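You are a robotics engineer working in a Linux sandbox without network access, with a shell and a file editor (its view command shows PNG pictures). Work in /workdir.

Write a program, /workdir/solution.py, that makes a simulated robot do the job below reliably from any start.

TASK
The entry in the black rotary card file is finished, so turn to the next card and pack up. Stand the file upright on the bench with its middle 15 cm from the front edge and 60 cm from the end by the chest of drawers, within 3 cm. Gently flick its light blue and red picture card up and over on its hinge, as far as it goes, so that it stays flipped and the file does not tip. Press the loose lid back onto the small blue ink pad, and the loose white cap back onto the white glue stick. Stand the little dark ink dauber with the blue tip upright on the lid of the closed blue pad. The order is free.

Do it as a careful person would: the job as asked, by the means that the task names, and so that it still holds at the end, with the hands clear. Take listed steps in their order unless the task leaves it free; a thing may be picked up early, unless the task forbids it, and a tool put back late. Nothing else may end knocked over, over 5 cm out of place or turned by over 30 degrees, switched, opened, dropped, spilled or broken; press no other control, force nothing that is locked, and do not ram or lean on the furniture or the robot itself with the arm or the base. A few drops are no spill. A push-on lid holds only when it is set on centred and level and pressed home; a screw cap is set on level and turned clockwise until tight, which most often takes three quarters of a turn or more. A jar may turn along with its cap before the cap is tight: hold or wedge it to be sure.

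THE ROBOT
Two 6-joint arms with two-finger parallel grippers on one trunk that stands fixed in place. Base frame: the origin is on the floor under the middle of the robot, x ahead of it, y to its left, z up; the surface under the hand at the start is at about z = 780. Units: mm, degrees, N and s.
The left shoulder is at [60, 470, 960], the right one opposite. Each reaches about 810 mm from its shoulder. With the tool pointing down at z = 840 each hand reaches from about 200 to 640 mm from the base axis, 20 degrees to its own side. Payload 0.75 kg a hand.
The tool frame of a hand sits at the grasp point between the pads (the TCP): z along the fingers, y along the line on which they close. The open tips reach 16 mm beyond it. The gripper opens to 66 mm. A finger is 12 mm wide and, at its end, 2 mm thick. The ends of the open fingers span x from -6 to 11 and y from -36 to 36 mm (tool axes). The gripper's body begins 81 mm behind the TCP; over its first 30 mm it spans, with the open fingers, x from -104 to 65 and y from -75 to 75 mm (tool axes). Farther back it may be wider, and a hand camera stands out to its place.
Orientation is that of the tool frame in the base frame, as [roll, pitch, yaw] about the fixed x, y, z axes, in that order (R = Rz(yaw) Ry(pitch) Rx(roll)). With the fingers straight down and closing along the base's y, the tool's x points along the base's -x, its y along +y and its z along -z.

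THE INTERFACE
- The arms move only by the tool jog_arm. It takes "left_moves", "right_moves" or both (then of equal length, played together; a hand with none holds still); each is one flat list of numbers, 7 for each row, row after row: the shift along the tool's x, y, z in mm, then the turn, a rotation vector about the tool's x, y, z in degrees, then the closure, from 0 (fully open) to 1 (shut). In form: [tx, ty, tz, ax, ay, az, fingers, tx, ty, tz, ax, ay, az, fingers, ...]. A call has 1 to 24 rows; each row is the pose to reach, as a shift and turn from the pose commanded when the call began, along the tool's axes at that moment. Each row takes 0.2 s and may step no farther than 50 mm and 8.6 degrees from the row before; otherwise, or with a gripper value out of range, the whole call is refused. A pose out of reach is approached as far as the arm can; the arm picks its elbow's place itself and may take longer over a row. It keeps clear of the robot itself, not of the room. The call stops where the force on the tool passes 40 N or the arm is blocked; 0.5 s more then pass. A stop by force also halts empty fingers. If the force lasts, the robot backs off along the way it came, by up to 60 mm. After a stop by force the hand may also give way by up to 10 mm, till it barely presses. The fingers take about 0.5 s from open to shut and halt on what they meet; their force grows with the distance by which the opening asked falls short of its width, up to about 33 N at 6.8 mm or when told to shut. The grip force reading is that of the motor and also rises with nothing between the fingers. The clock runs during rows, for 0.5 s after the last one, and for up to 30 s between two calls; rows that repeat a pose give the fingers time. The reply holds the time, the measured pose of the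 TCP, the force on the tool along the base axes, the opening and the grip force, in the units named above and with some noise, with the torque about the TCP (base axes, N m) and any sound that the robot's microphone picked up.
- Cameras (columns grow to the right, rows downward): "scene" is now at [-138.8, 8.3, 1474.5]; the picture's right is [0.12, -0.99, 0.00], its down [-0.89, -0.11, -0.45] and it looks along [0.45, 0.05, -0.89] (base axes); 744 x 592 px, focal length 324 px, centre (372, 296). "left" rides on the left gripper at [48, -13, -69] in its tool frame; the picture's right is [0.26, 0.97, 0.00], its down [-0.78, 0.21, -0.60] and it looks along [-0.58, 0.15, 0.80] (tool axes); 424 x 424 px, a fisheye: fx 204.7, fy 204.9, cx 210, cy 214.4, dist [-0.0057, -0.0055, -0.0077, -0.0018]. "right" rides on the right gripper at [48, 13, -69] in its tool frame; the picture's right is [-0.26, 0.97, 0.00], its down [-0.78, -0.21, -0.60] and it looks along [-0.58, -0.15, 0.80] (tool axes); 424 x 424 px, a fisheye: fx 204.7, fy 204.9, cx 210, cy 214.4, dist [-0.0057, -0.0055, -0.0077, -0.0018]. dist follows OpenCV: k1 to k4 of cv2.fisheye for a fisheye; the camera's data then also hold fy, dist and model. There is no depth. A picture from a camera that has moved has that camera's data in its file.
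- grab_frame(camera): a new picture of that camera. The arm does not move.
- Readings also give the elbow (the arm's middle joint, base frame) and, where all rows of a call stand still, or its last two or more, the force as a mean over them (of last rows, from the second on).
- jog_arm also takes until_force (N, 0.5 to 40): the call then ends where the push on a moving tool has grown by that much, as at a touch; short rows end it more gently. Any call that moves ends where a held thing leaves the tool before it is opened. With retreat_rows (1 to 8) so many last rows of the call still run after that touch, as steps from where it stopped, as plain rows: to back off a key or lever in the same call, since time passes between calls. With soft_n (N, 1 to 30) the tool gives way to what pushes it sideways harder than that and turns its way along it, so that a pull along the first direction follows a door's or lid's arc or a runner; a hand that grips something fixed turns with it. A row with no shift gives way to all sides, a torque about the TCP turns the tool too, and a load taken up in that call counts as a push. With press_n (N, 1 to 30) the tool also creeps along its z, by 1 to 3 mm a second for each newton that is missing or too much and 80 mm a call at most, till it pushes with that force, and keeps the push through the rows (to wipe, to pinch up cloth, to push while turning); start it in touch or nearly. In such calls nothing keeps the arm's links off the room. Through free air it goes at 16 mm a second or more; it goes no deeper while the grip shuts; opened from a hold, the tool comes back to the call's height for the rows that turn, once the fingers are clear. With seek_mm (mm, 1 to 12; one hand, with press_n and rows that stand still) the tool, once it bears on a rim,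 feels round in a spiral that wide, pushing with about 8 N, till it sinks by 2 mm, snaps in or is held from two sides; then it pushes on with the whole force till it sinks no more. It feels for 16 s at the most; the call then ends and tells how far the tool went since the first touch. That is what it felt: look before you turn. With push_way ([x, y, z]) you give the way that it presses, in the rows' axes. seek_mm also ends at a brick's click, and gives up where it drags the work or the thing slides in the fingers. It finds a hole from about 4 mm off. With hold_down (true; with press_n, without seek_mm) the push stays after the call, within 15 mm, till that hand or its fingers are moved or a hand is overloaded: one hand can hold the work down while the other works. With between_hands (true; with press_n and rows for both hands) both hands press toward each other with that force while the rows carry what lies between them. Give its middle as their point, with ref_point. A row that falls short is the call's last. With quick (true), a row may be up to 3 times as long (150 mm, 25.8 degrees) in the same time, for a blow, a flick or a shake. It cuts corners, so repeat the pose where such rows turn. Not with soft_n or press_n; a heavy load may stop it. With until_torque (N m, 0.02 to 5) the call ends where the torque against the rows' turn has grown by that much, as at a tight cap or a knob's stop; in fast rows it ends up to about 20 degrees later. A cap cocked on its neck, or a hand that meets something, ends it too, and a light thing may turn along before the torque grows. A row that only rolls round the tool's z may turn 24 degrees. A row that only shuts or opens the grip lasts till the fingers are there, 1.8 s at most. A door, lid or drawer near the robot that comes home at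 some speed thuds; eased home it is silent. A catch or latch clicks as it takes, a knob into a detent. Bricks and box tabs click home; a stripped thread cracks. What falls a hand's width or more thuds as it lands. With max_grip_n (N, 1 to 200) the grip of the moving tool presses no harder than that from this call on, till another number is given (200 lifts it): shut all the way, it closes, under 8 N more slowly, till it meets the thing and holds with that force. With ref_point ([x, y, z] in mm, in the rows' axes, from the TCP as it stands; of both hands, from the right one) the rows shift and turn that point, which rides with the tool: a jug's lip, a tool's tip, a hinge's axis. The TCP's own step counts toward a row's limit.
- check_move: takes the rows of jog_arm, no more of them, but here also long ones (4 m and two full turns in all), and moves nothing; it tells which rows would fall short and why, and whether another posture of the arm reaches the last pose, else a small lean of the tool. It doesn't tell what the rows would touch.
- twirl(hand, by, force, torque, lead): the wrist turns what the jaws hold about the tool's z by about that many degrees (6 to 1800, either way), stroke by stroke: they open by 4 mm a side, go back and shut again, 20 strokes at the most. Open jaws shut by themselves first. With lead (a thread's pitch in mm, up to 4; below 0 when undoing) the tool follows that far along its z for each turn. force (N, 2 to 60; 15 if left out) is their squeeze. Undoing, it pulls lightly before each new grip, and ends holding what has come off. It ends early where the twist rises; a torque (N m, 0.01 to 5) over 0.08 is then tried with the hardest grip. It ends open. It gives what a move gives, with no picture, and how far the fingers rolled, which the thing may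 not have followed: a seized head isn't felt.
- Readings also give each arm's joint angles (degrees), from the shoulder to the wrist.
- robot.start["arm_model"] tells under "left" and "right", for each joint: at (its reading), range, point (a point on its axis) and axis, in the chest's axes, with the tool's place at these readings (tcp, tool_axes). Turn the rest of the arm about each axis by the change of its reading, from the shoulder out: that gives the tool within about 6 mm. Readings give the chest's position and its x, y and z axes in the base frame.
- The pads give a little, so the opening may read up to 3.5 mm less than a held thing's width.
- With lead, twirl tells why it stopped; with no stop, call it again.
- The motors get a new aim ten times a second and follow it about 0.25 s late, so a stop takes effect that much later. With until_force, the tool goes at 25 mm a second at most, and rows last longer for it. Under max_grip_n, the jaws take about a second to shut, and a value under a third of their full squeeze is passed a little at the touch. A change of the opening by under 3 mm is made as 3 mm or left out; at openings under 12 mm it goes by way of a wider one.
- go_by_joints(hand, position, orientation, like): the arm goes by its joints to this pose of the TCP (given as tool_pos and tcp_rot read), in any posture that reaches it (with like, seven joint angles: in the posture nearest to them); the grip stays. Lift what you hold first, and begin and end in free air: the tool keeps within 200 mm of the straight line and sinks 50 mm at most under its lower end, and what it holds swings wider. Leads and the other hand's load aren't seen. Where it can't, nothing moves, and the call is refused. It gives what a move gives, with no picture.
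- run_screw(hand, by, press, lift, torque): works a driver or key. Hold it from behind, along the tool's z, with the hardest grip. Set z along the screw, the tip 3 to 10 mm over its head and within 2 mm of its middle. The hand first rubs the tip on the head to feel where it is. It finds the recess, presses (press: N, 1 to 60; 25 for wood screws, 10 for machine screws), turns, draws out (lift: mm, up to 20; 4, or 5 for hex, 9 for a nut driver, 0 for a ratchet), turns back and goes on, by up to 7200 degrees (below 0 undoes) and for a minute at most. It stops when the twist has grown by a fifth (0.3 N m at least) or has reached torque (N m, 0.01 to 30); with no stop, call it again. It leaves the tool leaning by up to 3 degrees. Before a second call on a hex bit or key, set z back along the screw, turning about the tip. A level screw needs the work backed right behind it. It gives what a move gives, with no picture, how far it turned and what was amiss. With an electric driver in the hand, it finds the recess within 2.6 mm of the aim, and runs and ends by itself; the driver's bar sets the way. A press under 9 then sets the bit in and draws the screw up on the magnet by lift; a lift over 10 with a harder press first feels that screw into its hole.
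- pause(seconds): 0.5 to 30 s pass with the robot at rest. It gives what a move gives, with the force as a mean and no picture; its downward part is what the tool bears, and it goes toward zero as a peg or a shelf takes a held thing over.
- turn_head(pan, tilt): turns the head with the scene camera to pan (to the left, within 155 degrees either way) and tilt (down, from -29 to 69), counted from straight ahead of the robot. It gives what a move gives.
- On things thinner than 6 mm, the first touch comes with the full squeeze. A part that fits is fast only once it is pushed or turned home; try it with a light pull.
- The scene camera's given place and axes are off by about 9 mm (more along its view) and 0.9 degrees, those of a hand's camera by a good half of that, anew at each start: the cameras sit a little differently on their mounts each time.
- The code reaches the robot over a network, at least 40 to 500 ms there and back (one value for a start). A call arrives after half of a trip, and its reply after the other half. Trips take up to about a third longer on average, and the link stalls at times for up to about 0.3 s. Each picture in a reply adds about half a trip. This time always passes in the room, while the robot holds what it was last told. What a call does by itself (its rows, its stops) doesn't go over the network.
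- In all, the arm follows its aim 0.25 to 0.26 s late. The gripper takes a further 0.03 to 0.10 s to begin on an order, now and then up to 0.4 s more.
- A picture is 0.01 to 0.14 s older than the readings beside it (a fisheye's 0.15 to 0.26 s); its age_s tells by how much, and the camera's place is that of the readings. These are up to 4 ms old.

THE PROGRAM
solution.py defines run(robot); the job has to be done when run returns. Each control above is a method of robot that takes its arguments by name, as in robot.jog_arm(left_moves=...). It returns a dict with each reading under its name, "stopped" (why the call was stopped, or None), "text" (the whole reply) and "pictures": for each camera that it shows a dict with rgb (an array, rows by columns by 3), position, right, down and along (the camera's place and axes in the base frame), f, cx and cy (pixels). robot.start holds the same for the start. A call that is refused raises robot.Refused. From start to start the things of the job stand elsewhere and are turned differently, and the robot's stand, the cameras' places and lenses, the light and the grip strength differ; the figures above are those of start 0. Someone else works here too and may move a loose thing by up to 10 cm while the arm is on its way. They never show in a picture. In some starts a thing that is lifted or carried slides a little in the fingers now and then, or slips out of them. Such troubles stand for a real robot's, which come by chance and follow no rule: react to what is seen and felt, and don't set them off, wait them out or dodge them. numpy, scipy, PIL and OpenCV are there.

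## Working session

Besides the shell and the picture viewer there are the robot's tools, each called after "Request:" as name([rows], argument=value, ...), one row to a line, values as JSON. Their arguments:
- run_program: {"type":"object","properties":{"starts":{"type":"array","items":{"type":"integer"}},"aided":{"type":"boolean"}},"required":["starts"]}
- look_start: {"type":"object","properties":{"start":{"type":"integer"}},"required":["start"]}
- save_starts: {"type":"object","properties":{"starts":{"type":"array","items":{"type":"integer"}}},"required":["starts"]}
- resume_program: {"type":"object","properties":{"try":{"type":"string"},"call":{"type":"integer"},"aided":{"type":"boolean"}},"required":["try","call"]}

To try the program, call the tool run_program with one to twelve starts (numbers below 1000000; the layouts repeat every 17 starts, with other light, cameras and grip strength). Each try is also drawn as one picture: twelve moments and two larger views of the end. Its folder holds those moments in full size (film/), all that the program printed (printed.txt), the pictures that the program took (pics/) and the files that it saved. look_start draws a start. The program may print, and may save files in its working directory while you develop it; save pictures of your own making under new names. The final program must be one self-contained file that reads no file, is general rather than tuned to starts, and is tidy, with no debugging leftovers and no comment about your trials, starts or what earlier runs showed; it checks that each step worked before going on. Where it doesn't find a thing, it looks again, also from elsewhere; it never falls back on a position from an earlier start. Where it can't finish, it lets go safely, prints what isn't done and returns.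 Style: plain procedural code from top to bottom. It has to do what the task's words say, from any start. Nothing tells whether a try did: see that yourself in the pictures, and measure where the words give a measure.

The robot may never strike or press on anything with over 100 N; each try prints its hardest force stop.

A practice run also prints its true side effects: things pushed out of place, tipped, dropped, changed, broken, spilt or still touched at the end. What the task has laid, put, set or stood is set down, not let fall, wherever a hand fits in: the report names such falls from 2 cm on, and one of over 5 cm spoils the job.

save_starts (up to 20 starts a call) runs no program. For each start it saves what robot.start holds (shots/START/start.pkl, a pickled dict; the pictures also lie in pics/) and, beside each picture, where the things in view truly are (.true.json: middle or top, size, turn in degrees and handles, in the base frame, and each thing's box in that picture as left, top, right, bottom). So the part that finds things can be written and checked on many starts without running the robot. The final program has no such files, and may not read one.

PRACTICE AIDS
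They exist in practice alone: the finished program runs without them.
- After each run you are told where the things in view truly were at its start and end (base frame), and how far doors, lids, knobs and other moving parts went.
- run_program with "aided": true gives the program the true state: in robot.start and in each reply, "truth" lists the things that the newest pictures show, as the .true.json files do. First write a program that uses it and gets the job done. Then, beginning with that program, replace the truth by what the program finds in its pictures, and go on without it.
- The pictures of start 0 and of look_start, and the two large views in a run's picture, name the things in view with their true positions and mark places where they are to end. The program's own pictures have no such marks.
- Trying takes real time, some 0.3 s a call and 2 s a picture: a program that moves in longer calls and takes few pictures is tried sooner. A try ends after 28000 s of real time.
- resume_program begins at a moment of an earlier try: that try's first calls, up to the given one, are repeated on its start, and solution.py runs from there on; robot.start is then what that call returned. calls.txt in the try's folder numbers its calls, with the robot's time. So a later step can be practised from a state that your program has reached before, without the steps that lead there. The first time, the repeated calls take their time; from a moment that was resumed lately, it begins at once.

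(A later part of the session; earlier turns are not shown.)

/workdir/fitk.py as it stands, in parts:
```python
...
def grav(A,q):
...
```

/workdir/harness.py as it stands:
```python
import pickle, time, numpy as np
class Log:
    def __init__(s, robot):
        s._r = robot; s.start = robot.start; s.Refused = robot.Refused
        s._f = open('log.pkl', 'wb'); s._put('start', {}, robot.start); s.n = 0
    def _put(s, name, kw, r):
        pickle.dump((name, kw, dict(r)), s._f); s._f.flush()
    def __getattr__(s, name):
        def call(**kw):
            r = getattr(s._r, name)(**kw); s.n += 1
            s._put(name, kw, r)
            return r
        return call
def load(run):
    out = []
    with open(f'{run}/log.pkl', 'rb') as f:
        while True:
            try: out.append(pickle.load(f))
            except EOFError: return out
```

```bash
cd /workdir; cat solution.py; echo ------; cat sfm.py; echo ------; cat fitk.py; echo -----; cat mont.py zoom.py
```

```text
import sys; sys.path.insert(0,'/workdir')
from xl import *
from harness import Log
def ok(h,p,R):
    sh=np.array([60,470 if h=='left' else -470,960]); w=p-200*R[:,2]
    return 260<np.linalg.norm(w-sh)<585
def run(robot):
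    robot=Log(robot); init(robot); T=S['T']
    rng=np.random.default_rng(1)
    for h in ('left','right'):
        S['c'][h]=(S['c'][h][0],down())
    move('right', [300, -450, 1080], down())
    move('left', [300, 450, 1080], down())
    robot.turn_head(pan=0,tilt=52); snap('scene')
    for h,s in (('left',1),('right',-1)):
        n=0; last=np.array([400,250*s,950]); ly=0
        while n<32:
            p=np.array([rng.uniform(360,570),s*rng.uniform(-20,420),rng.uniform(870 if h=='left' else 925,970)])
            if h=='left' and p[1]<220 and p[2]<925: continue
            if np.linalg.norm(p-last)>130: continue
            rad=np.degrees(np.arctan2(p[1]-470*s,p[0]-60))
            tilt=rng.choice([0,0,0,15,30]); yaw=rng.uniform(-100,100)
            if abs(yaw-ly)>70: continue
            R=Rot.from_rotvec(-tilt*unit(rad+90),degrees=True).as_matrix()@down(rad+yaw)
            if not ok(h,p,R): continue
            move(h,p,R,hold=1); snap(h); n+=1; last=p; ly=yaw
            if n%8==0:
                for g in (0.6,): move(h,p,g=g,hold=1); snap(h)
                S['g'][h]=0
        move(h,[last[0]-30,last[1],1000],down(-30*s,20))
        move(h, [300, 450*s, 1080], down())
------
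from dev import *
from harness import load
from kin import *
import time
Z=780.
def wood(c):
    im=cv2.GaussianBlur(c['rgb'].astype(np.float32),(0,0),0.8)+2
    L=np.log(im); a=L[...,0]-L[...,1]; b=L[...,1]-L[...,2]; v=im[...,0]
    ok=(b>0.25)&(v>70)&(a>0.05)
    ma,mb=np.median(a[ok]),np.median(b[ok])
    m=(np.abs(a-ma)<0.25)&(b>0.55*mb)&(v>0.33*np.median(v[ok]))
    m=cv2.erode(m.astype(np.uint8),np.ones((5,5),np.uint8))
    if c.get('model'):
        yy,xx=np.mgrid[:424,:424]; m&=(np.hypot(xx-c['cx'],yy-c['cy'])<205)
    g=np.log(c['rgb'][...,1].astype(np.float32)+0.5*c['rgb'][...,2]+8)
    return g,m
def ortho(v,X,mm,sig):
    u=proj(v['c'],X,v['p'],v['R']).astype(np.float32)
    g=cv2.remap(v['g'],u[...,0],u[...,1],cv2.INTER_LINEAR); m=cv2.remap(v['m'],u[...,0],u[...,1],cv2.INTER_NEAREST).astype(np.float32)
    d=X-v['p']; r=np.linalg.norm(d,axis=-1); res=r*r/-d[...,2]/v['c']['f']
    if v['c'].get('model'): m*=(r<2.5*-d[...,2])&(d@v['R'][:,2]>0.5*r)
    s=sig/mm
    m1=cv2.GaussianBlur(m,(0,0),s); b=cv2.GaussianBlur(g*m,(0,0),s)/(m1+1e-4)-cv2.GaussianBlur(g*m,(0,0),3*s)/(cv2.GaussianBlur(m,(0,0),3*s)+1e-4)
    w=np.clip((m1-0.85)/0.15,0,1)/(1+(res/sig/1.5)**4)
    return b,w
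def jac(v,X,gx,gy):
    d=X-v['p']; g=np.stack([gx,gy,-(gx*d[:,0]+gy*d[:,1])/d[:,2]],1)
    return np.hstack([g,np.cross(d,g)*np.pi/180])
def adjust(V,box,sched,prior=(8,4),verbose=True,fixed=()):
    n=len(V)
    for mm,sig in sched:
        xs=np.arange(box[0],box[1],mm); ys=np.arange(box[2],box[3],mm)
        X=np.stack(list(np.meshgrid(xs,ys,indexing='ij'))+[np.full((len(xs),len(ys)),Z)],-1)
        O=[ortho(v,X,mm,sig) for v in V]; G=[np.gradient(o[0],mm) for o in O]
        H=np.zeros((6*n,6*n)); b=np.zeros(6*n); sc=np.zeros((n,n))
        for i in range(n):
            for j in range(i):
                w=O[i][1]*O[j][1]; k=w>0.1; k[1::2]=0; k[:,1::2]=0
                if k.sum()<300: continue
                A,B=O[i][0][k],O[j][0][k]; w=w[k]
                sa,sb=np.median(np.abs(A))*1.5,np.median(np.abs(B))*1.5
                A=A/sa;B=B/sb; r=A-B
                w=w/(1+(r/1.0)**2)**2
                sc[i,j]=sc[j,i]=np.corrcoef(np.clip(A,-2,2),np.clip(B,-2,2))[0,1]
                gx=(G[i][0][k]/sa+G[j][0][k]/sb)/2; gy=(G[i][1][k]/sa+G[j][1][k]/sb)/2
                Jm=np.hstack([-jac(V[i],X[k],gx,gy),jac(V[j],X[k],gx,gy)]); idx=np.r_[6*i:6*i+6,6*j:6*j+6]
                w=w*(2*mm/sig)**2/10*max(sc[i,j],0.05)
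                H[np.ix_(idx,idx)]+=Jm.T@(Jm*w[:,None]); b[idx]-=Jm.T@(w*r)
        for i,v in enumerate(V):
            e=np.r_[v['p']-v['c']['position'],Rot.from_matrix(v['R']@camR(v['c']).T).as_rotvec(degrees=True)]
            wv=1/np.repeat(prior if v['c'].get('model') else (9,0.9),3)**2*(1e8 if i in fixed else 1)
            H[range(6*i,6*i+6),range(6*i,6*i+6)]+=wv; b[6*i:6*i+6]-=wv*e*(i not in fixed)
        d=np.linalg.solve(H,b).reshape(n,6)
        for v,x in zip(V,d): v['p']=v['p']+x[:3]; v['R']=rv(np.radians(x[3:]))@v['R']
        if verbose: print(mm,sig,'step',np.abs(d).max(0),'score',sc.max(1))
    return O
def views(run,sel=None):
    V=[]; last=None
    for i,(n,kw,r) in enumerate(load(run)):
        if 'clock' in r: last=r
        for h,c in r.get('pictures',{}).items():
            if sel and not sel(i,h): continue
            g,m=wood(c); V.append(dict(i=i,h=h,c=c,g=g,m=m,p=np.array(c['position']),R=camR(c),r=last,truth=r.get('truth')))
    return V
def show(V):
    for v in V:
        dR=v['R']@camR(v['c']).T; w=Rot.from_matrix(dR).as_rotvec(degrees=True); dp=v['p']-v['c']['position']
        if v['h']=='scene': print(v['i'],'scene',dp,w); continue
        t=np.array(v['r'][v['h']+'_tool_pos']); Rt=Rot.from_euler('xyz',v['r'][v['h']+'_tcp_rot'],degrees=True).as_matrix()
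        print(v['i'],v['h'],'tcp',t,'dcam',dp,'dtcp',v['p']+dR@(t-v['c']['position'])-t,'rot',w,'rot_tool',w@Rt,'q',np.round(np.array(v['r'][v['h']+'_joint angles'])[J]))
def mask_things(v,things):
    for t in things:
        if t['name'] in ('glue stick','glue stick cap','rotary card file','blue ink pad','blue ink pad lid','blue ink dauber'):
            t=dict(t); t['size']=np.array(t['size'])+([14,14,6] if t['name']!='rotary card file' else [25,25,10])
            P=corners(t); d=P-v['p']
            if ((d@v['R'][:,2])/np.linalg.norm(d,axis=1)).min()<0.1: continue
            u=proj(v['c'],P,v['p'],v['R']); cv2.fillConvexPoly(v['m'],cv2.convexHull(u.astype(np.int32)),0)
def bundle(V,box,sched,prior=(8,3),cell=24,verbose=True,ref=None):
    n=len(V)
    for mm,sig in sched:
        c=int(round(cell/mm)); nx=int((box[1]-box[0])/mm)//c; ny=int((box[3]-box[2])/mm)//c
        xs=box[0]+np.arange(nx*c)*mm; ys=box[2]+np.arange(ny*c)*mm
        X=np.stack(list(np.meshgrid(xs,ys,indexing='ij'))+[np.full((len(xs),len(ys)),Z)],-1).astype(np.float32)
        Sb=np.zeros(X.shape[:2],np.float32); Sw=Sb.copy(); O=[]
        for v in V:
            if v['c'].get('model'):
                rr=2.3*(v['p'][2]-Z); a0,a1=np.clip([(v['p'][0]-rr-box[0])/mm//c,(v['p'][0]+rr-box[0])/mm//c+1],0,nx).astype(int); b0,b1=np.clip([(v['p'][1]-rr-box[2])/mm//c,(v['p'][1]+rr-box[2])/mm//c+1],0,ny).astype(int)
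            else: a0,a1,b0,b1=0,nx,0,ny
            sl=np.s_[a0*c:a1*c,b0*c:b1*c]
            b,w=ortho(v,X[sl],mm,sig); w=w.astype(np.float32); b=b/(1.5*np.median(np.abs(b[w>0.3*w.max()]))+1e-6); b=np.clip(b,-4,4)
            O.append((b,w,sl,(a0,a1,b0,b1))); Sb[sl]+=b*w; Sw[sl]+=w
        Xc=X.reshape(nx,c,ny,c,3).mean((1,3))
        H=np.zeros((6*n,6*n)); B=np.zeros(6*n); Hk=np.zeros((nx,ny,2,2))+1e-3*np.eye(2); Bk=np.zeros((nx,ny,2)); C=np.zeros((nx,ny,2,6*n),np.float32); sc=[]
        for i,(v,(b,w,sl,(a0,a1,b0,b1))) in enumerate(zip(V,O)):
            ow=Sw[sl]-w; M=(Sb[sl]-b*w)/(ow+1e-2); ww=w*ow/(ow+w+1e-3)*(ow>0.1)
            k=ww>0.3*ww.max(); sc.append(np.corrcoef(b[k],M[k])[0,1])
            gain=1/(1.5*np.median(np.abs(M[k]))); M=M*gain
            r=b-M; ww=ww/(1+r*r)**2*(mm/sig)**2/10
            gx,gy=np.gradient(M,mm); hx,hy=np.gradient(b,mm)
            cs=lambda a:cv2.resize(a.astype(np.float32),(b1-b0,a1-a0),interpolation=cv2.INTER_AREA)*c*c
            h=np.stack([np.stack([cs(ww*gx*gx),cs(ww*gx*gy)],-1),np.stack([cs(ww*gx*gy),cs(ww*gy*gy)],-1)],-1); g=np.stack([cs(ww*gx*r),cs(ww*gy*r)],-1)
            P=Xc[a0:a1,b0:b1].reshape(-1,3); N=len(P); Jm=np.stack([jac(v,P,np.ones(N),np.zeros(N)),jac(v,P,np.zeros(N),np.ones(N))],1)
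            hJ=h.reshape(N,2,2)@Jm
            H[6*i:6*i+6,6*i:6*i+6]+=np.einsum('nai,naj->ij',Jm,hJ); B[6*i:6*i+6]+=np.einsum('nai,na->i',Jm,g.reshape(N,2))
            Hk[a0:a1,b0:b1]+=h; Bk[a0:a1,b0:b1]+=g; C[a0:a1,b0:b1,:,6*i:6*i+6]=hJ.reshape(a1-a0,b1-b0,2,6)
        Hi=np.linalg.inv(Hk); HC=(Hi@C).reshape(-1,6*n); C=C.reshape(-1,6*n)
        H-=C.T@HC; B-=HC.T@Bk.ravel()
        for i,v in enumerate(V):
            v['H']=H[6*i:6*i+6,6*i:6*i+6].copy()
            p0,R0=v.get('prior',(v['c']['position'],camR(v['c'])))
            e=np.r_[v['p']-p0,Rot.from_matrix(v['R']@R0.T).as_rotvec(degrees=True)]
            wv=1/np.repeat(prior if v['c'].get('model') else (9,0.9),3)**2
            H[range(6*i,6*i+6),range(6*i,6*i+6)]+=wv; B[6*i:6*i+6]-=wv*e
        d=np.linalg.solve(H,B).reshape(n,6)
        for v,x,q in zip(V,d,sc): v['p']=v['p']+x[:3]; v['R']=rv(np.radians(x[3:]))@v['R']; v['score']=q
        if verbose: print(mm,sig,'step',np.abs(d).max(0),np.median(np.abs(d),0),'score',np.percentile(sc,[0,10,50]),flush=True)
    return Sb/(Sw+1e-2),Sw
if __name__=='__main__':
    import sys
    run=sys.argv[1]
    V=views(run,lambda i,h:i>0); th={}
    for v in V:
        for t in v['truth']: th[t['name']]=t
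    for v in V: mask_things(v,th.values())
    ox=th['bench front strip']['top'][0]-360; oy=th['bench front strip']['top'][1]-280
    t=time.time()
    M,W=bundle(V,(240+ox,640+ox,-535+oy,560+oy),[(3,8)]*6+[(2,4)]*6+[(1.33,2)]*6+[(0.8,1.0)]*8)
    print(time.time()-t); show(V)
    cv2.imwrite('v/a.png',np.clip(128+M*40,0,255))
    pickle.dump([{k:v[k] for k in ('i','h','p','R','r','score','H')}|{'c':{a:b for a,b in v['c'].items() if a!='rgb'}} for v in V],open(run+'/sfm.pkl','wb'))
if 0:
    import sys
    V=views('runs/003_start10',lambda i,h:(h=='left' and i<31) or (h=='scene' and i>0))
    t=time.time()
    O=adjust(V,(250,640,-350,550),[(3,9)]*6+[(2,5)]*6+[(1.5,3)]*6+[(1,1.5)]*6)
    print(time.time()-t); show(V)
    from mont import mont
    mont([np.dstack([np.clip(128+o[0]*o[1]*1500,0,255).astype(np.uint8)]*3) for o in O],'v/a.png',4,0.5)
------
from dev import *; from harness import load; from kin import *
import sys
def grav(A,q):
    R=np.eye(3); t=np.zeros(3); ax=[]; pt=[]
    for a,p,d in zip(A.A,A.P,np.radians(q-A.q0)):
        ax.append(R@a); pt.append(R@p+t); Q=rv(a*d); t=t+R@(p-Q@p); R=R@Q
    p=R@A.p+t; Rt=R@A.R
    ms=[(0.8,(pt[1]+pt[2])/2,2),(0.7,(pt[2]+pt[4])/2,4),(0.6,p-120*Rt[:,2]+5*Rt[:,0],6)]
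    tau=np.zeros(6)
    for m,c,n in ms:
        for j in range(n): tau[j]+=np.cross(c-pt[j],[0,0,-9.81*m/1000])@ax[j]
    return tau
def data(run,h):
    L=load(run); A=Arm(L[0][2],h); V=[v for v in pickle.load(open(run+'/sfm.pkl','rb')) if v['h']==h and v['score']>0.7]
    for v in V:
        r=v['r']; v['pm']=np.array(r[h+'_tool_pos']); v['Rm']=Rot.from_euler('xyz',r[h+'_tcp_rot'],degrees=True).as_matrix()
        v['q']=A.ik(v['pm'],v['Rm'],np.array(r[h+'_joint angles'])[J]); v['tau']=grav(A,v['q'])
        prev=[x[2] for x in L[:v['i']] if 'clock' in x[2]]
        dq=np.zeros(6)
        for a in prev[::-1]:
            d=v['q']-np.array(a[h+'_joint angles'])[J]; dq=np.where((dq==0)&(np.abs(d)>0.7),d,dq)
        v['dir']=np.sign(dq)
    return A,V
def fit(A,V,terms,quiet=False):
    names={'off':6,'cam':6,'gauge':4,'flex':6,'play':6,'dir':6,'base':3,'len':3,'cos':6,'sin':6}
    sig={'off':3,'cam':np.r_[5,5,5,.6,.6,.6],'gauge':np.r_[10,10,3,1],'flex':1,'play':1,'dir':1,'base':np.r_[1,1,5],'len':3,'cos':1,'sin':1}
    def unpack(x):
        P={k:np.zeros(n) for k,n in names.items()}; i=0
        for k in terms: P[k]=x[i:i+names[k]]*sig[k]; i+=names[k]
        return P
    def model(P,v):
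        q=v['q']+P['off']+P['flex']*v['tau']+P['play']*np.tanh(v['tau']/0.03)+P['dir']*v['dir']+P['cos']*np.cos(np.radians(v['q']))+P['sin']*np.sin(np.radians(v['q']))
        p,R,_=A.fk(q)
        pc=v['Rm'].T@(v['c']['position']-v['pm']); Rc=v['Rm'].T@camR(v['c'])
        pp=p+R@(pc+P['cam'][:3]); RR=R@rv(np.radians(P['cam'][3:]))@Rc
        G=rv(np.radians([P['base'][0],P['base'][1],P['gauge'][2]])); o=np.array([450,0,780])
        return o+(1+P['gauge'][3]/100)*G@(pp-o)+[P['gauge'][0],P['gauge'][1],P['base'][2]],G@RR
    def res(x):
        P=unpack(x); o=[]
        for v in V:
            p,R=model(P,v); o.append(np.r_[(v['p']-p)/0.4,Rot.from_matrix(v['R']@R.T).as_rotvec(degrees=True)/0.1])
        return np.r_[np.ravel(o),x]
    n=sum(names[k] for k in terms); s=least_squares(res,np.zeros(n),loss='soft_l1',f_scale=2)
    e=s.fun[:-n].reshape(-1,6)*[.4,.4,.4,.1,.1,.1]; P=unpack(s.x)
    print(terms,'rms',np.sqrt((e**2).mean(0)))
    if not quiet:
        for k in terms: print('     ',k,P[k])
    return P,e,model
if __name__=='__main__':
    A,V=data(sys.argv[1],sys.argv[2]); print(len(V))
    b=['off','cam','gauge']
    for t in (b,b+['flex'],b+['flex','play'],b+['flex','dir'],b+['flex','base'],b+['flex','play','dir','base'],b+['flex','cos','sin']): fit(A,V,t)
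-----
import sys, cv2, numpy as np
def mont(files, out, cols=3, sc=1.5, labels=None):
    ims=[]
    for i,f in enumerate(files):
        im=cv2.imread(f) if isinstance(f,str) else f.copy()
        im=cv2.resize(im,None,fx=sc,fy=sc,interpolation=cv2.INTER_CUBIC)
        lab = labels[i] if labels else (f.split('/')[-1] if isinstance(f,str) else str(i))
        cv2.putText(im,lab,(5,18),0,0.55,(0,255,0),1,cv2.LINE_AA)
        ims.append(im)
    H=max(i.shape[0] for i in ims); W=max(i.shape[1] for i in ims)
    ims=[cv2.copyMakeBorder(i,0,H-i.shape[0],0,W-i.shape[1],0) for i in ims]
    while len(ims)%cols: ims.append(ims[0]*0)
    cv2.imwrite(out,np.vstack([np.hstack(ims[i:i+cols]) for i in range(0,len(ims),cols)]))
if __name__=='__main__':
    mont(sys.argv[4:],sys.argv[1],int(sys.argv[2]),float(sys.argv[3]))
import cv2, numpy as np
def zoom(f,x0,y0,x1,y1,sc=4,gamma=0.55,rot=True):
    im=cv2.imread(f) if isinstance(f,str) else f
    im=cv2.resize(im[y0:y1,x0:x1],None,fx=sc,fy=sc,interpolation=cv2.INTER_CUBIC)
    im=(255*(im/255.)**gamma).astype(np.uint8)
    return im[::-1,::-1].copy() if rot else im
```

View /workdir/start0/pics/000_scene.png

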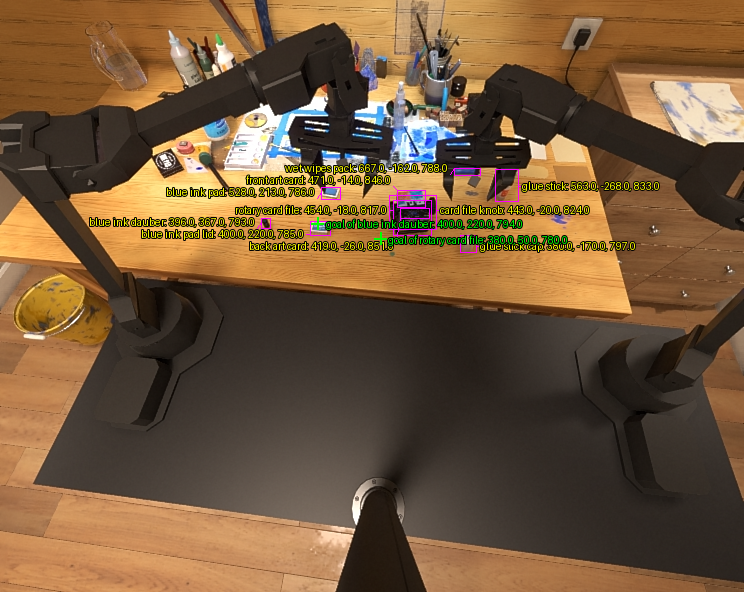

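```bash
cd /workdir; ls runs runs/003_start10 runs/003_start10/pics | head -80; python3 -c "
from harness import load
L=load('runs/003_start10')
for t in L[0][2]['truth']: print(t)
print(L[0][2]['text'][:3000])
print(L[3][2]['text'])
"
```

```text
runs:
002_start0
003_start10
004_start20
004_start23
004_start25
004_start32

runs/003_start10:
calls.txt
film
film.png
log.pkl
pics
printed.txt
solution.py

runs/003_start10/pics:
000_left.json
000_left.png
000_right.json
000_right.png
000_scene.json
000_scene.png
005_scene.json
005_scene.png
007_left.json
007_left.png
009_left.json
009_left.png
012_left.json
012_left.png
014_left.json
014_left.png
016_left.json
016_left.png
018_left.json
018_left.png
020_left.json
020_left.png
023_left.json
023_left.png
025_left.json
025_left.png
027_left.json
027_left.png
029_left.json
029_left.png
033_left.json
033_left.png
036_left.json
036_left.png
038_left.json
038_left.png
040_left.json
040_left.png
042_left.json
042_left.png
045_left.json
045_left.png
{'name': 'rotary card file', 'centre': [473.0, 23.0, 817.0], 'size': [91.0, 93.0, 77.0], 'yaw': -30.0, 'tilt': 0, 'foot_top_z': [778.0, 856.0]}
{'name': 'bench front strip', 'top': [360.0, 280.0, 780.0], 'size': [1160.0, 250.0], 'yaw': -90.0}
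{'name': 'front art card', 'centre': [464.0, 8.0, 846.0], 'moves': 'turns', 'axis': [0.87, -0.49, 0.0], 'pivot': [478.0, 32.0, 840.0], 'now': 0.0, 'shut_open': [0.0, -138.0]}
{'name': 'blue ink pad', 'centre': [531.0, 189.0, 786.0], 'size': [46.0, 33.0, 13.0], 'yaw': 23.0, 'tilt': 0, 'foot_top_z': [780.0, 793.0]}
{'name': 'glue stick', 'centre': [512.0, -350.0, 833.0], 'size': [30.0, 30.0, 106.0], 'yaw': 177.0, 'tilt': 0, 'foot_top_z': [780.0, 886.0]}
{'name': 'blue ink dauber', 'centre': [364.0, 293.0, 793.0], 'size': [17.0, 17.0, 26.0], 'yaw': 79.0, 'tilt': 0, 'foot_top_z': [780.0, 806.0]}
{'name': 'blue ink pad lid', 'centre': [400.0, 220.0, 785.0], 'size': [46.0, 33.0, 11.0], 'yaw': -90.0, 'tilt': 0, 'foot_top_z': [780.0, 791.0]}
{'name': 'back art card', 'centre': [491.0, 55.0, 851.0], 'moves': 'turns', 'axis': [0.87, -0.49, 0.0], 'pivot': [478.0, 32.0, 840.0], 'now': -0.0, 'shut_open': [0.0, 138.0]}
{'name': 'glue stick cap', 'centre': [380.0, -170.0, 797.0], 'size': [32.0, 32.0, 34.0], 'yaw': -90.0, 'tilt': 0, 'foot_top_z': [780.0, 814.0]}
{'name': 'card file knob', 'centre': [479.0, 33.0, 824.0], 'handles': [[523.0, 6.0, 840.0]], 'moves': 'turns', 'axis': [0.87, -0.49, 0.0], 'pivot': [478.0, 32.0, 840.0], 'now': -0.0, 'shut_open': [0.0, 360.0]}
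{'name': 'wet wipes pack', 'centre': [667.0, -162.0, 788.0], 'size': [100.0, 60.0, 16.0], 'yaw': -84.0, 'tilt': 0, 'foot_top_z': [780.0, 796.0]}
{'name': 'bottom tape strip', 'centre': [688.0, 263.0, 783.0], 'size': [360.0, 39.0, 0.0], 'yaw': -90.0, 'tilt': 0, 'foot_top_z': [782.0, 784.0]}
clock: 0.0
left_tool_pos: [332.3, 123.7, 1024.8]
left_tcp_rot: [179.4, -0.4, 179.9]
left_force: [1.8, -0.5, 0.3]
left_moment: [-0.02, -0.01, -0.01]
left_width: 66.0
left_grip_force: 0.1
left_joint angles: [51.8, 16.7, 0.0, 74.4, 0.0, 89.7, 51.7]
left_elbow: [149.1, 357.0, 1230.1]
right_tool_pos: [319.9, -151.9, 1047.0]
right_tcp_rot: [-179.4, -0.4, 180.0]
right_force: [0.0, -0.4, 0.2]
right_moment: [-0.05, 0.02, 0.01]
right_width: 66.0
right_grip_force: 0.0
right_joint angles: [50.8, 10.5, 0.0, 79.0, 0.0, 91.2, 50.7]
right_elbow: [131.1, -382.1, 1243.9]
chest position: [0.2, -0.1, 960.0]
chest axes: [[1.0, -0.0002, 0.0], [0.0002, 1.0, 0.0], [0.0, 0.0, 1.0]]
head pan, tilt: [-0.4, 55.7]
clock: 6.1
left_tool_pos: [300.5, 450.0, 1079.8]
left_tcp_rot: [-179.4, -0.4, -179.9]
left_force: [11.2, -2.2, 6.3]
left_moment: [0.14, 0.28, 0.04]
left_width: 66.0
left_grip_force: 0.1
left_joint angles: [4.3, -22.0, 0.0, 108.3, 0.6, 94.0, 4.4]
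left_elbow: [3.0, 473.9, 1261.0]
right_tool_pos: [303.1, -447.1, 1076.1]
right_tcp_rot: [179.3, -0.6, 180.0]
right_force: [10.8, 1.9, 3.2]
right_moment: [-0.05, -0.32, -0.05]
right_width: 66.0
right_grip_force: 0.0
right_joint angles: [4.7, -21.3, 0.0, 108.5, 0.8, 93.3, 4.7]
right_elbow: [7.0, -474.1, 1261.0]
chest position: [0.2, -0.1, 960.0]
chest axes: [[1.0, 0.0, 0.0], [0.0, 1.0, 0.0], [0.0, 0.0, 1.0]]
head pan, tilt: [0.0, 55.1]
```

```bash
cd /workdir; python3 mont.py v/a.png 4 1.0 runs/003_start10/pics/0{07,09,12,14,16,18,20,23,25,27,29,45}_left.png
```

```text
(no output)
```

View /workdir/v/a.png

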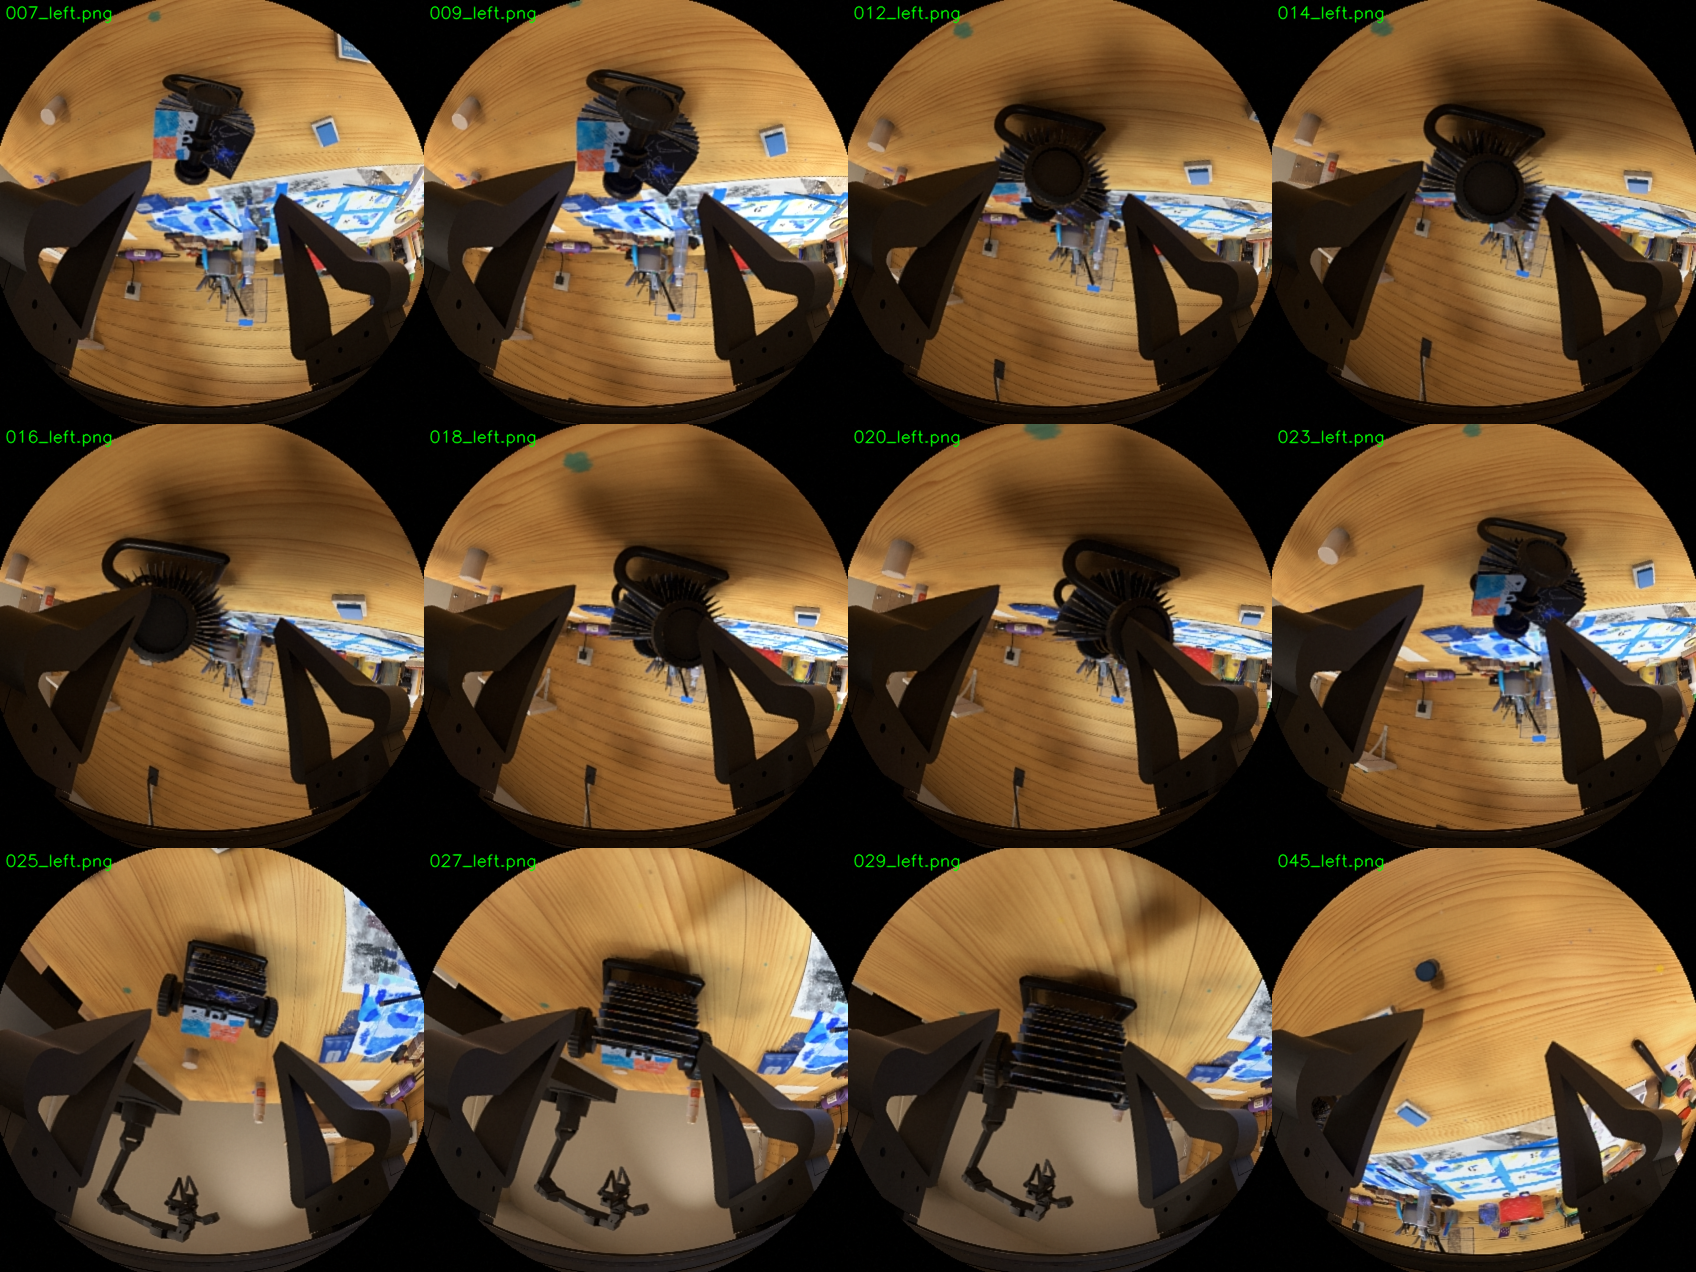

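View /workdir/runs/003_start10/film.png

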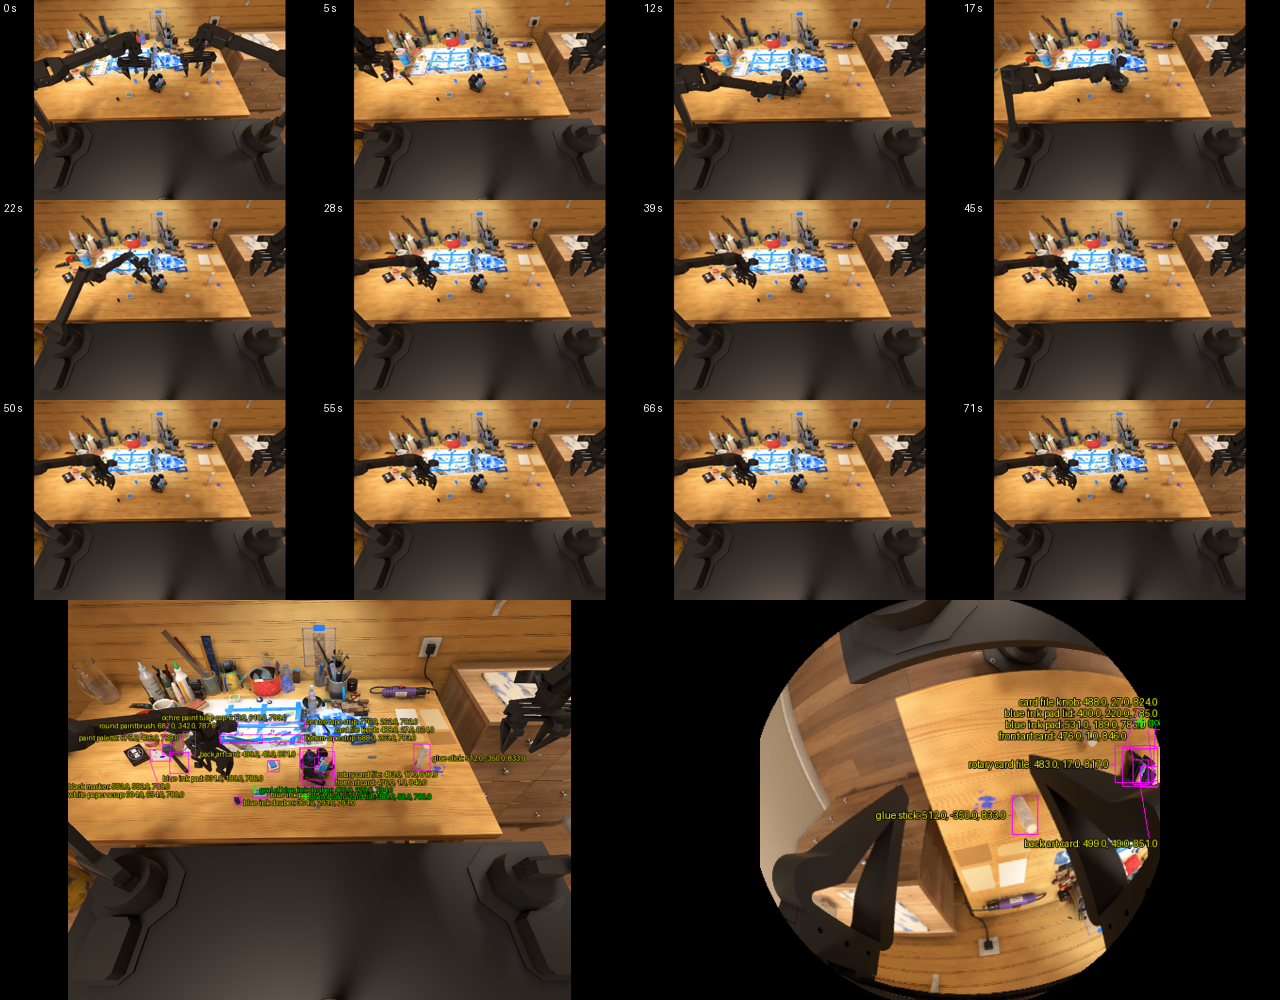

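```bash
cd /workdir; cat > t3.py <<'E'
from dev import *; from harness import load; from kin import *
from fitk import grav
import sys
def data(run,h):
    L=load(run); A=Arm(L[0][2],h); st=L[0][2]
    p=np.array(st[h+'_tool_pos'],float); R=np.diag([-1.,1,-1]); D=[]; qp=np.array(st[h+'_joint angles'])[J]; p0=p.copy()
    for n,kw,r in L[1:]:
        if n!='jog_arm' or h+'_moves' not in kw: continue
        row=np.array(kw[h+'_moves']).reshape(-1,7)[-1]; p=p+R@row[:3]; R=R@rv(np.radians(row[3:6]))
        pm=np.array(r[h+'_tool_pos']); Rm=Rot.from_euler('xyz',r[h+'_tcp_rot'],degrees=True).as_matrix()
        qr=np.array(r[h+'_joint angles'])[J]
        q=A.ik(pm,Rm,qr); Jm=A.fk(q)[2]
        tau=Jm[:3].T@r[h+'_force']*180/np.pi/1000+Jm[3:].T@r[h+'_moment']
        D.append(dict(p=p,R=R,q=q,qr=qr,tau=tau,dq=q-qp,g=grav(A,q),Jm=Jm,e=np.r_[p-pm,Rot.from_matrix(R@Rm.T).as_rotvec(degrees=True)])); qp=q
    return A,D,p0
for run in ('runs/004_start20','runs/004_start23','runs/004_start25','runs/004_start32'):
  for h in ('left','right'):
    A,D,p0=data(run,h)
    def dq(x):
        return np.array([np.linalg.solve(d['Jm'],d['e']+np.r_[x[:3]+np.cross(np.radians(x[3:6]),d['p']-p0),x[3:6]]) for d in D])
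    T=np.array([d['tau'] for d in D]); G=np.array([d['g'] for d in D])
    def res(x): return ((dq(x)+T*x[6:12]-G*x[12:18])/0.1).ravel()
    s=least_squares(lambda x:np.r_[res(x),x[12:]*.1,x[:3]/5],np.zeros(18),loss='soft_l1')
    print(run,h,'E',s.x[:6],'deg/Nm',s.x[6:12],'grav',s.x[12:],'rms',(res(s.x).reshape(-1,6)*.1).std(0))
    sg=np.sign([d['dq'] for d in D]); big=np.abs([d['dq'] for d in D])>2; Q=dq(s.x)
    for j in range(6):
        k=big[:,j]; X=np.c_[sg[k,j],np.ones(k.sum()),G[k,j],sg[k,j]*np.abs(G[k,j])]; 
        c=np.linalg.solve(X.T@X+np.diag([0,0,.01,.01]),X.T@Q[k,j]); print('    j',j,c,'res',(X@c-Q[k,j]).std().round(2),'G',G[k,j].mean().round(2),G[k,j].std().round(2))
E
python3 t3.py
```

```text
runs/004_start20 left E [ 2.4  -0.15  1.3  -0.02  0.36  0.04] deg/Nm [ 0.3  -0.77  0.12 -0.11 -0.09  3.83] grav [-0.   -0.18 -0.21  0.01 -1.13 -6.9 ] rms [0.13 0.99 0.24 0.23 0.22 0.32]
    j 0 [ 0.13 -0.04  0.    0.  ] res 0.13 G 0.0 0.0
    j 1 [ 0.49  0.46 -0.15  0.12] res 0.18 G 4.67 1.18
    j 2 [-2.86  2.03 -0.99  1.32] res 0.25 G 2.6 0.13
    j 3 [-0.12  0.02  0.   -0.  ] res 0.0 G 0.01 0.01
    j 4 [ 0.32  0.01 -1.09 -0.82] res 0.2 G 0.05 0.09
    j 5 [ 0.3   0.03 -0.25  0.21] res 0.26 G -0.0 0.0
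runs/004_start20 right E [ 0.23 -0.25  6.62  0.2   0.03  0.05] deg/Nm [ 0.27 -0.83  0.06  0.19 -0.04  2.17] grav [  0.    -0.32  -0.07   1.85  -0.5  -11.37] rms [0.14 0.94 0.49 0.22 0.32 0.28]
    j 0 [0.14 0.04 0.   0.  ] res 0.13 G 0.0 0.0
    j 1 [ 0.13 -0.11 -0.15  0.17] res 0.22 G 5.36 1.41
    j 2 [-3.31  3.09 -1.25  1.34] res 0.46 G 2.74 0.1
    j 3 [-0.03 -0.18  0.   -0.  ] res 0.0 G 0.03 0.03
    j 4 [ 0.14 -0.01  1.71  2.07] res 0.29 G 0.05 0.09
    j 5 [ 0.23  0.01 -0.94  0.73] res 0.22 G -0.0 0.0
runs/004_start23 left E [ 2.4  -0.97  5.04 -0.16  0.17 -0.  ] deg/Nm [ 0.22 -0.62  0.11  0.44 -0.04  1.01] grav [-0.   -0.16 -0.22 -2.26 -2.25 11.92] rms [0.12 0.92 0.19 0.17 0.17 0.25]
    j 0 [ 0.1  -0.04  0.    0.  ] res 0.11 G 0.0 0.0
    j 1 [ 0.49  0.65 -0.2   0.11] res 0.1 G 4.67 1.21
    j 2 [ 1.43 -1.5   0.3  -0.31] res 0.14 G 2.62 0.13
    j 3 [-0.28  0.13 -0.    0.  ] res 0.0 G 0.01 0.01
    j 4 [ 0.16  0.01 -1.88 -0.18] res 0.19 G 0.05 0.09
    j 5 [ 0.15 -0.01  1.81 -0.04] res 0.23 G -0.0 0.0
runs/004_start23 right E [ 0.98  0.62  5.21  0.05 -0.02  0.07] deg/Nm [ 0.24 -0.68  0.09  0.33 -0.07  4.86] grav [ -0.    -0.28  -0.12   2.71  -0.34 -18.85] rms [0.12 1.05 0.32 0.19 0.28 0.28]
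    j 0 [0.16 0.02 0.   0.  ] res 0.09 G 0.0 0.0
    j 1 [ 0.16  0.14 -0.19  0.17] res 0.2 G 5.37 1.41
    j 2 [-3.92  1.96 -0.88  1.6 ] res 0.36 G 2.74 0.1
    j 3 [-0.   -0.24  0.   -0.  ] res 0.0 G 0.03 0.03
    j 4 [0.14 0.02 1.61 2.73] res 0.26 G 0.05 0.09
    j 5 [ 0.22 -0.01 -0.64  0.32] res 0.23 G -0.0 0.0
runs/004_start25 left E [ 1.4  -0.05  2.64  0.04  0.57  0.05] deg/Nm [ 0.14 -0.58  0.09  0.61 -0.04  1.07] grav [ 0.   -0.13 -0.11 -3.63 -1.61 15.37] rms [0.21 0.91 0.27 0.26 0.21 0.38]
    j 0 [0.1  0.01 0.   0.  ] res 0.21 G 0.0 0.0
    j 1 [ 0.38  0.41 -0.15  0.12] res 0.19 G 4.66 1.21
    j 2 [-2.72  0.91 -0.44  1.2 ] res 0.23 G 2.61 0.13
    j 3 [-0.22 -0.03 -0.    0.  ] res 0.0 G 0.01 0.01
    j 4 [ 0.11  0.   -0.91  0.43] res 0.18 G 0.05 0.09
    j 5 [ 0.21 -0.04  0.91 -0.44] res 0.34 G -0.0 0.0
runs/004_start25 right E [ 1.01  0.87  4.22  0.34 -0.11  0.15] deg/Nm [ 0.27 -0.78  0.12  0.37 -0.1   0.7 ] grav [-0.   -0.24 -0.2   1.48 -1.46 -6.93] rms [0.16 0.94 0.49 0.19 0.35 0.26]
    j 0 [ 0.15 -0.    0.    0.  ] res 0.15 G 0.0 0.0
    j 1 [ 0.43  0.47 -0.2   0.14] res 0.33 G 5.36 1.39
    j 2 [-0.    2.43 -1.14  0.23] res 0.52 G 2.74 0.1
    j 3 [ 0.1  -0.24 -0.    0.  ] res 0.0 G 0.03 0.03
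    j 4 [ 0.44 -0.02 -1.08 -0.74] res 0.34 G 0.05 0.09
    j 5 [ 0.18 -0.01 -0.67  0.87] res 0.2 G -0.0 0.0
runs/004_start32 left E [ 0.43 -0.42  1.66  0.12  0.68 -0.02] deg/Nm [ 0.22 -0.7   0.1   0.67 -0.04  1.61] grav [ 0.   -0.15 -0.06 -1.24 -2.25 -6.06] rms [0.15 0.95 0.33 0.27 0.3  0.38]
    j 0 [ 0.15 -0.01  0.    0.  ] res 0.12 G 0.0 0.0
    j 1 [ 0.59  0.56 -0.15  0.09] res 0.17 G 4.67 1.22
    j 2 [-2.05  1.12 -0.48  0.97] res 0.25 G 2.62 0.13
    j 3 [-0.33  0.01 -0.    0.  ] res 0.0 G 0.01 0.01
    j 4 [ 0.25 -0.13 -0.95 -0.03] res 0.23 G 0.05 0.09
    j 5 [ 0.23 -0.01  0.05  1.84] res 0.31 G -0.0 0.0
runs/004_start32 right E [ 0.09  0.19  4.57  0.14 -0.13  0.09] deg/Nm [ 0.26 -0.86  0.09  0.26 -0.06  4.33] grav [ -0.    -0.34  -0.08  -0.61  -1.25 -18.93] rms [0.18 1.12 0.33 0.26 0.27 0.35]
    j 0 [0.19 0.03 0.   0.  ] res 0.15 G 0.0 0.0
    j 1 [ 0.44 -0.07 -0.17  0.14] res 0.14 G 5.37 1.41
    j 2 [-1.96  1.28 -0.58  0.88] res 0.3 G 2.74 0.1
    j 3 [ 0.05 -0.32  0.   -0.  ] res 0.0 G 0.03 0.03
    j 4 [ 0.26 -0.04 -0.39  0.43] res 0.21 G 0.05 0.09
    j 5 [ 0.27  0.03 -1.27  1.05] res 0.27 G -0.0 0.0
```

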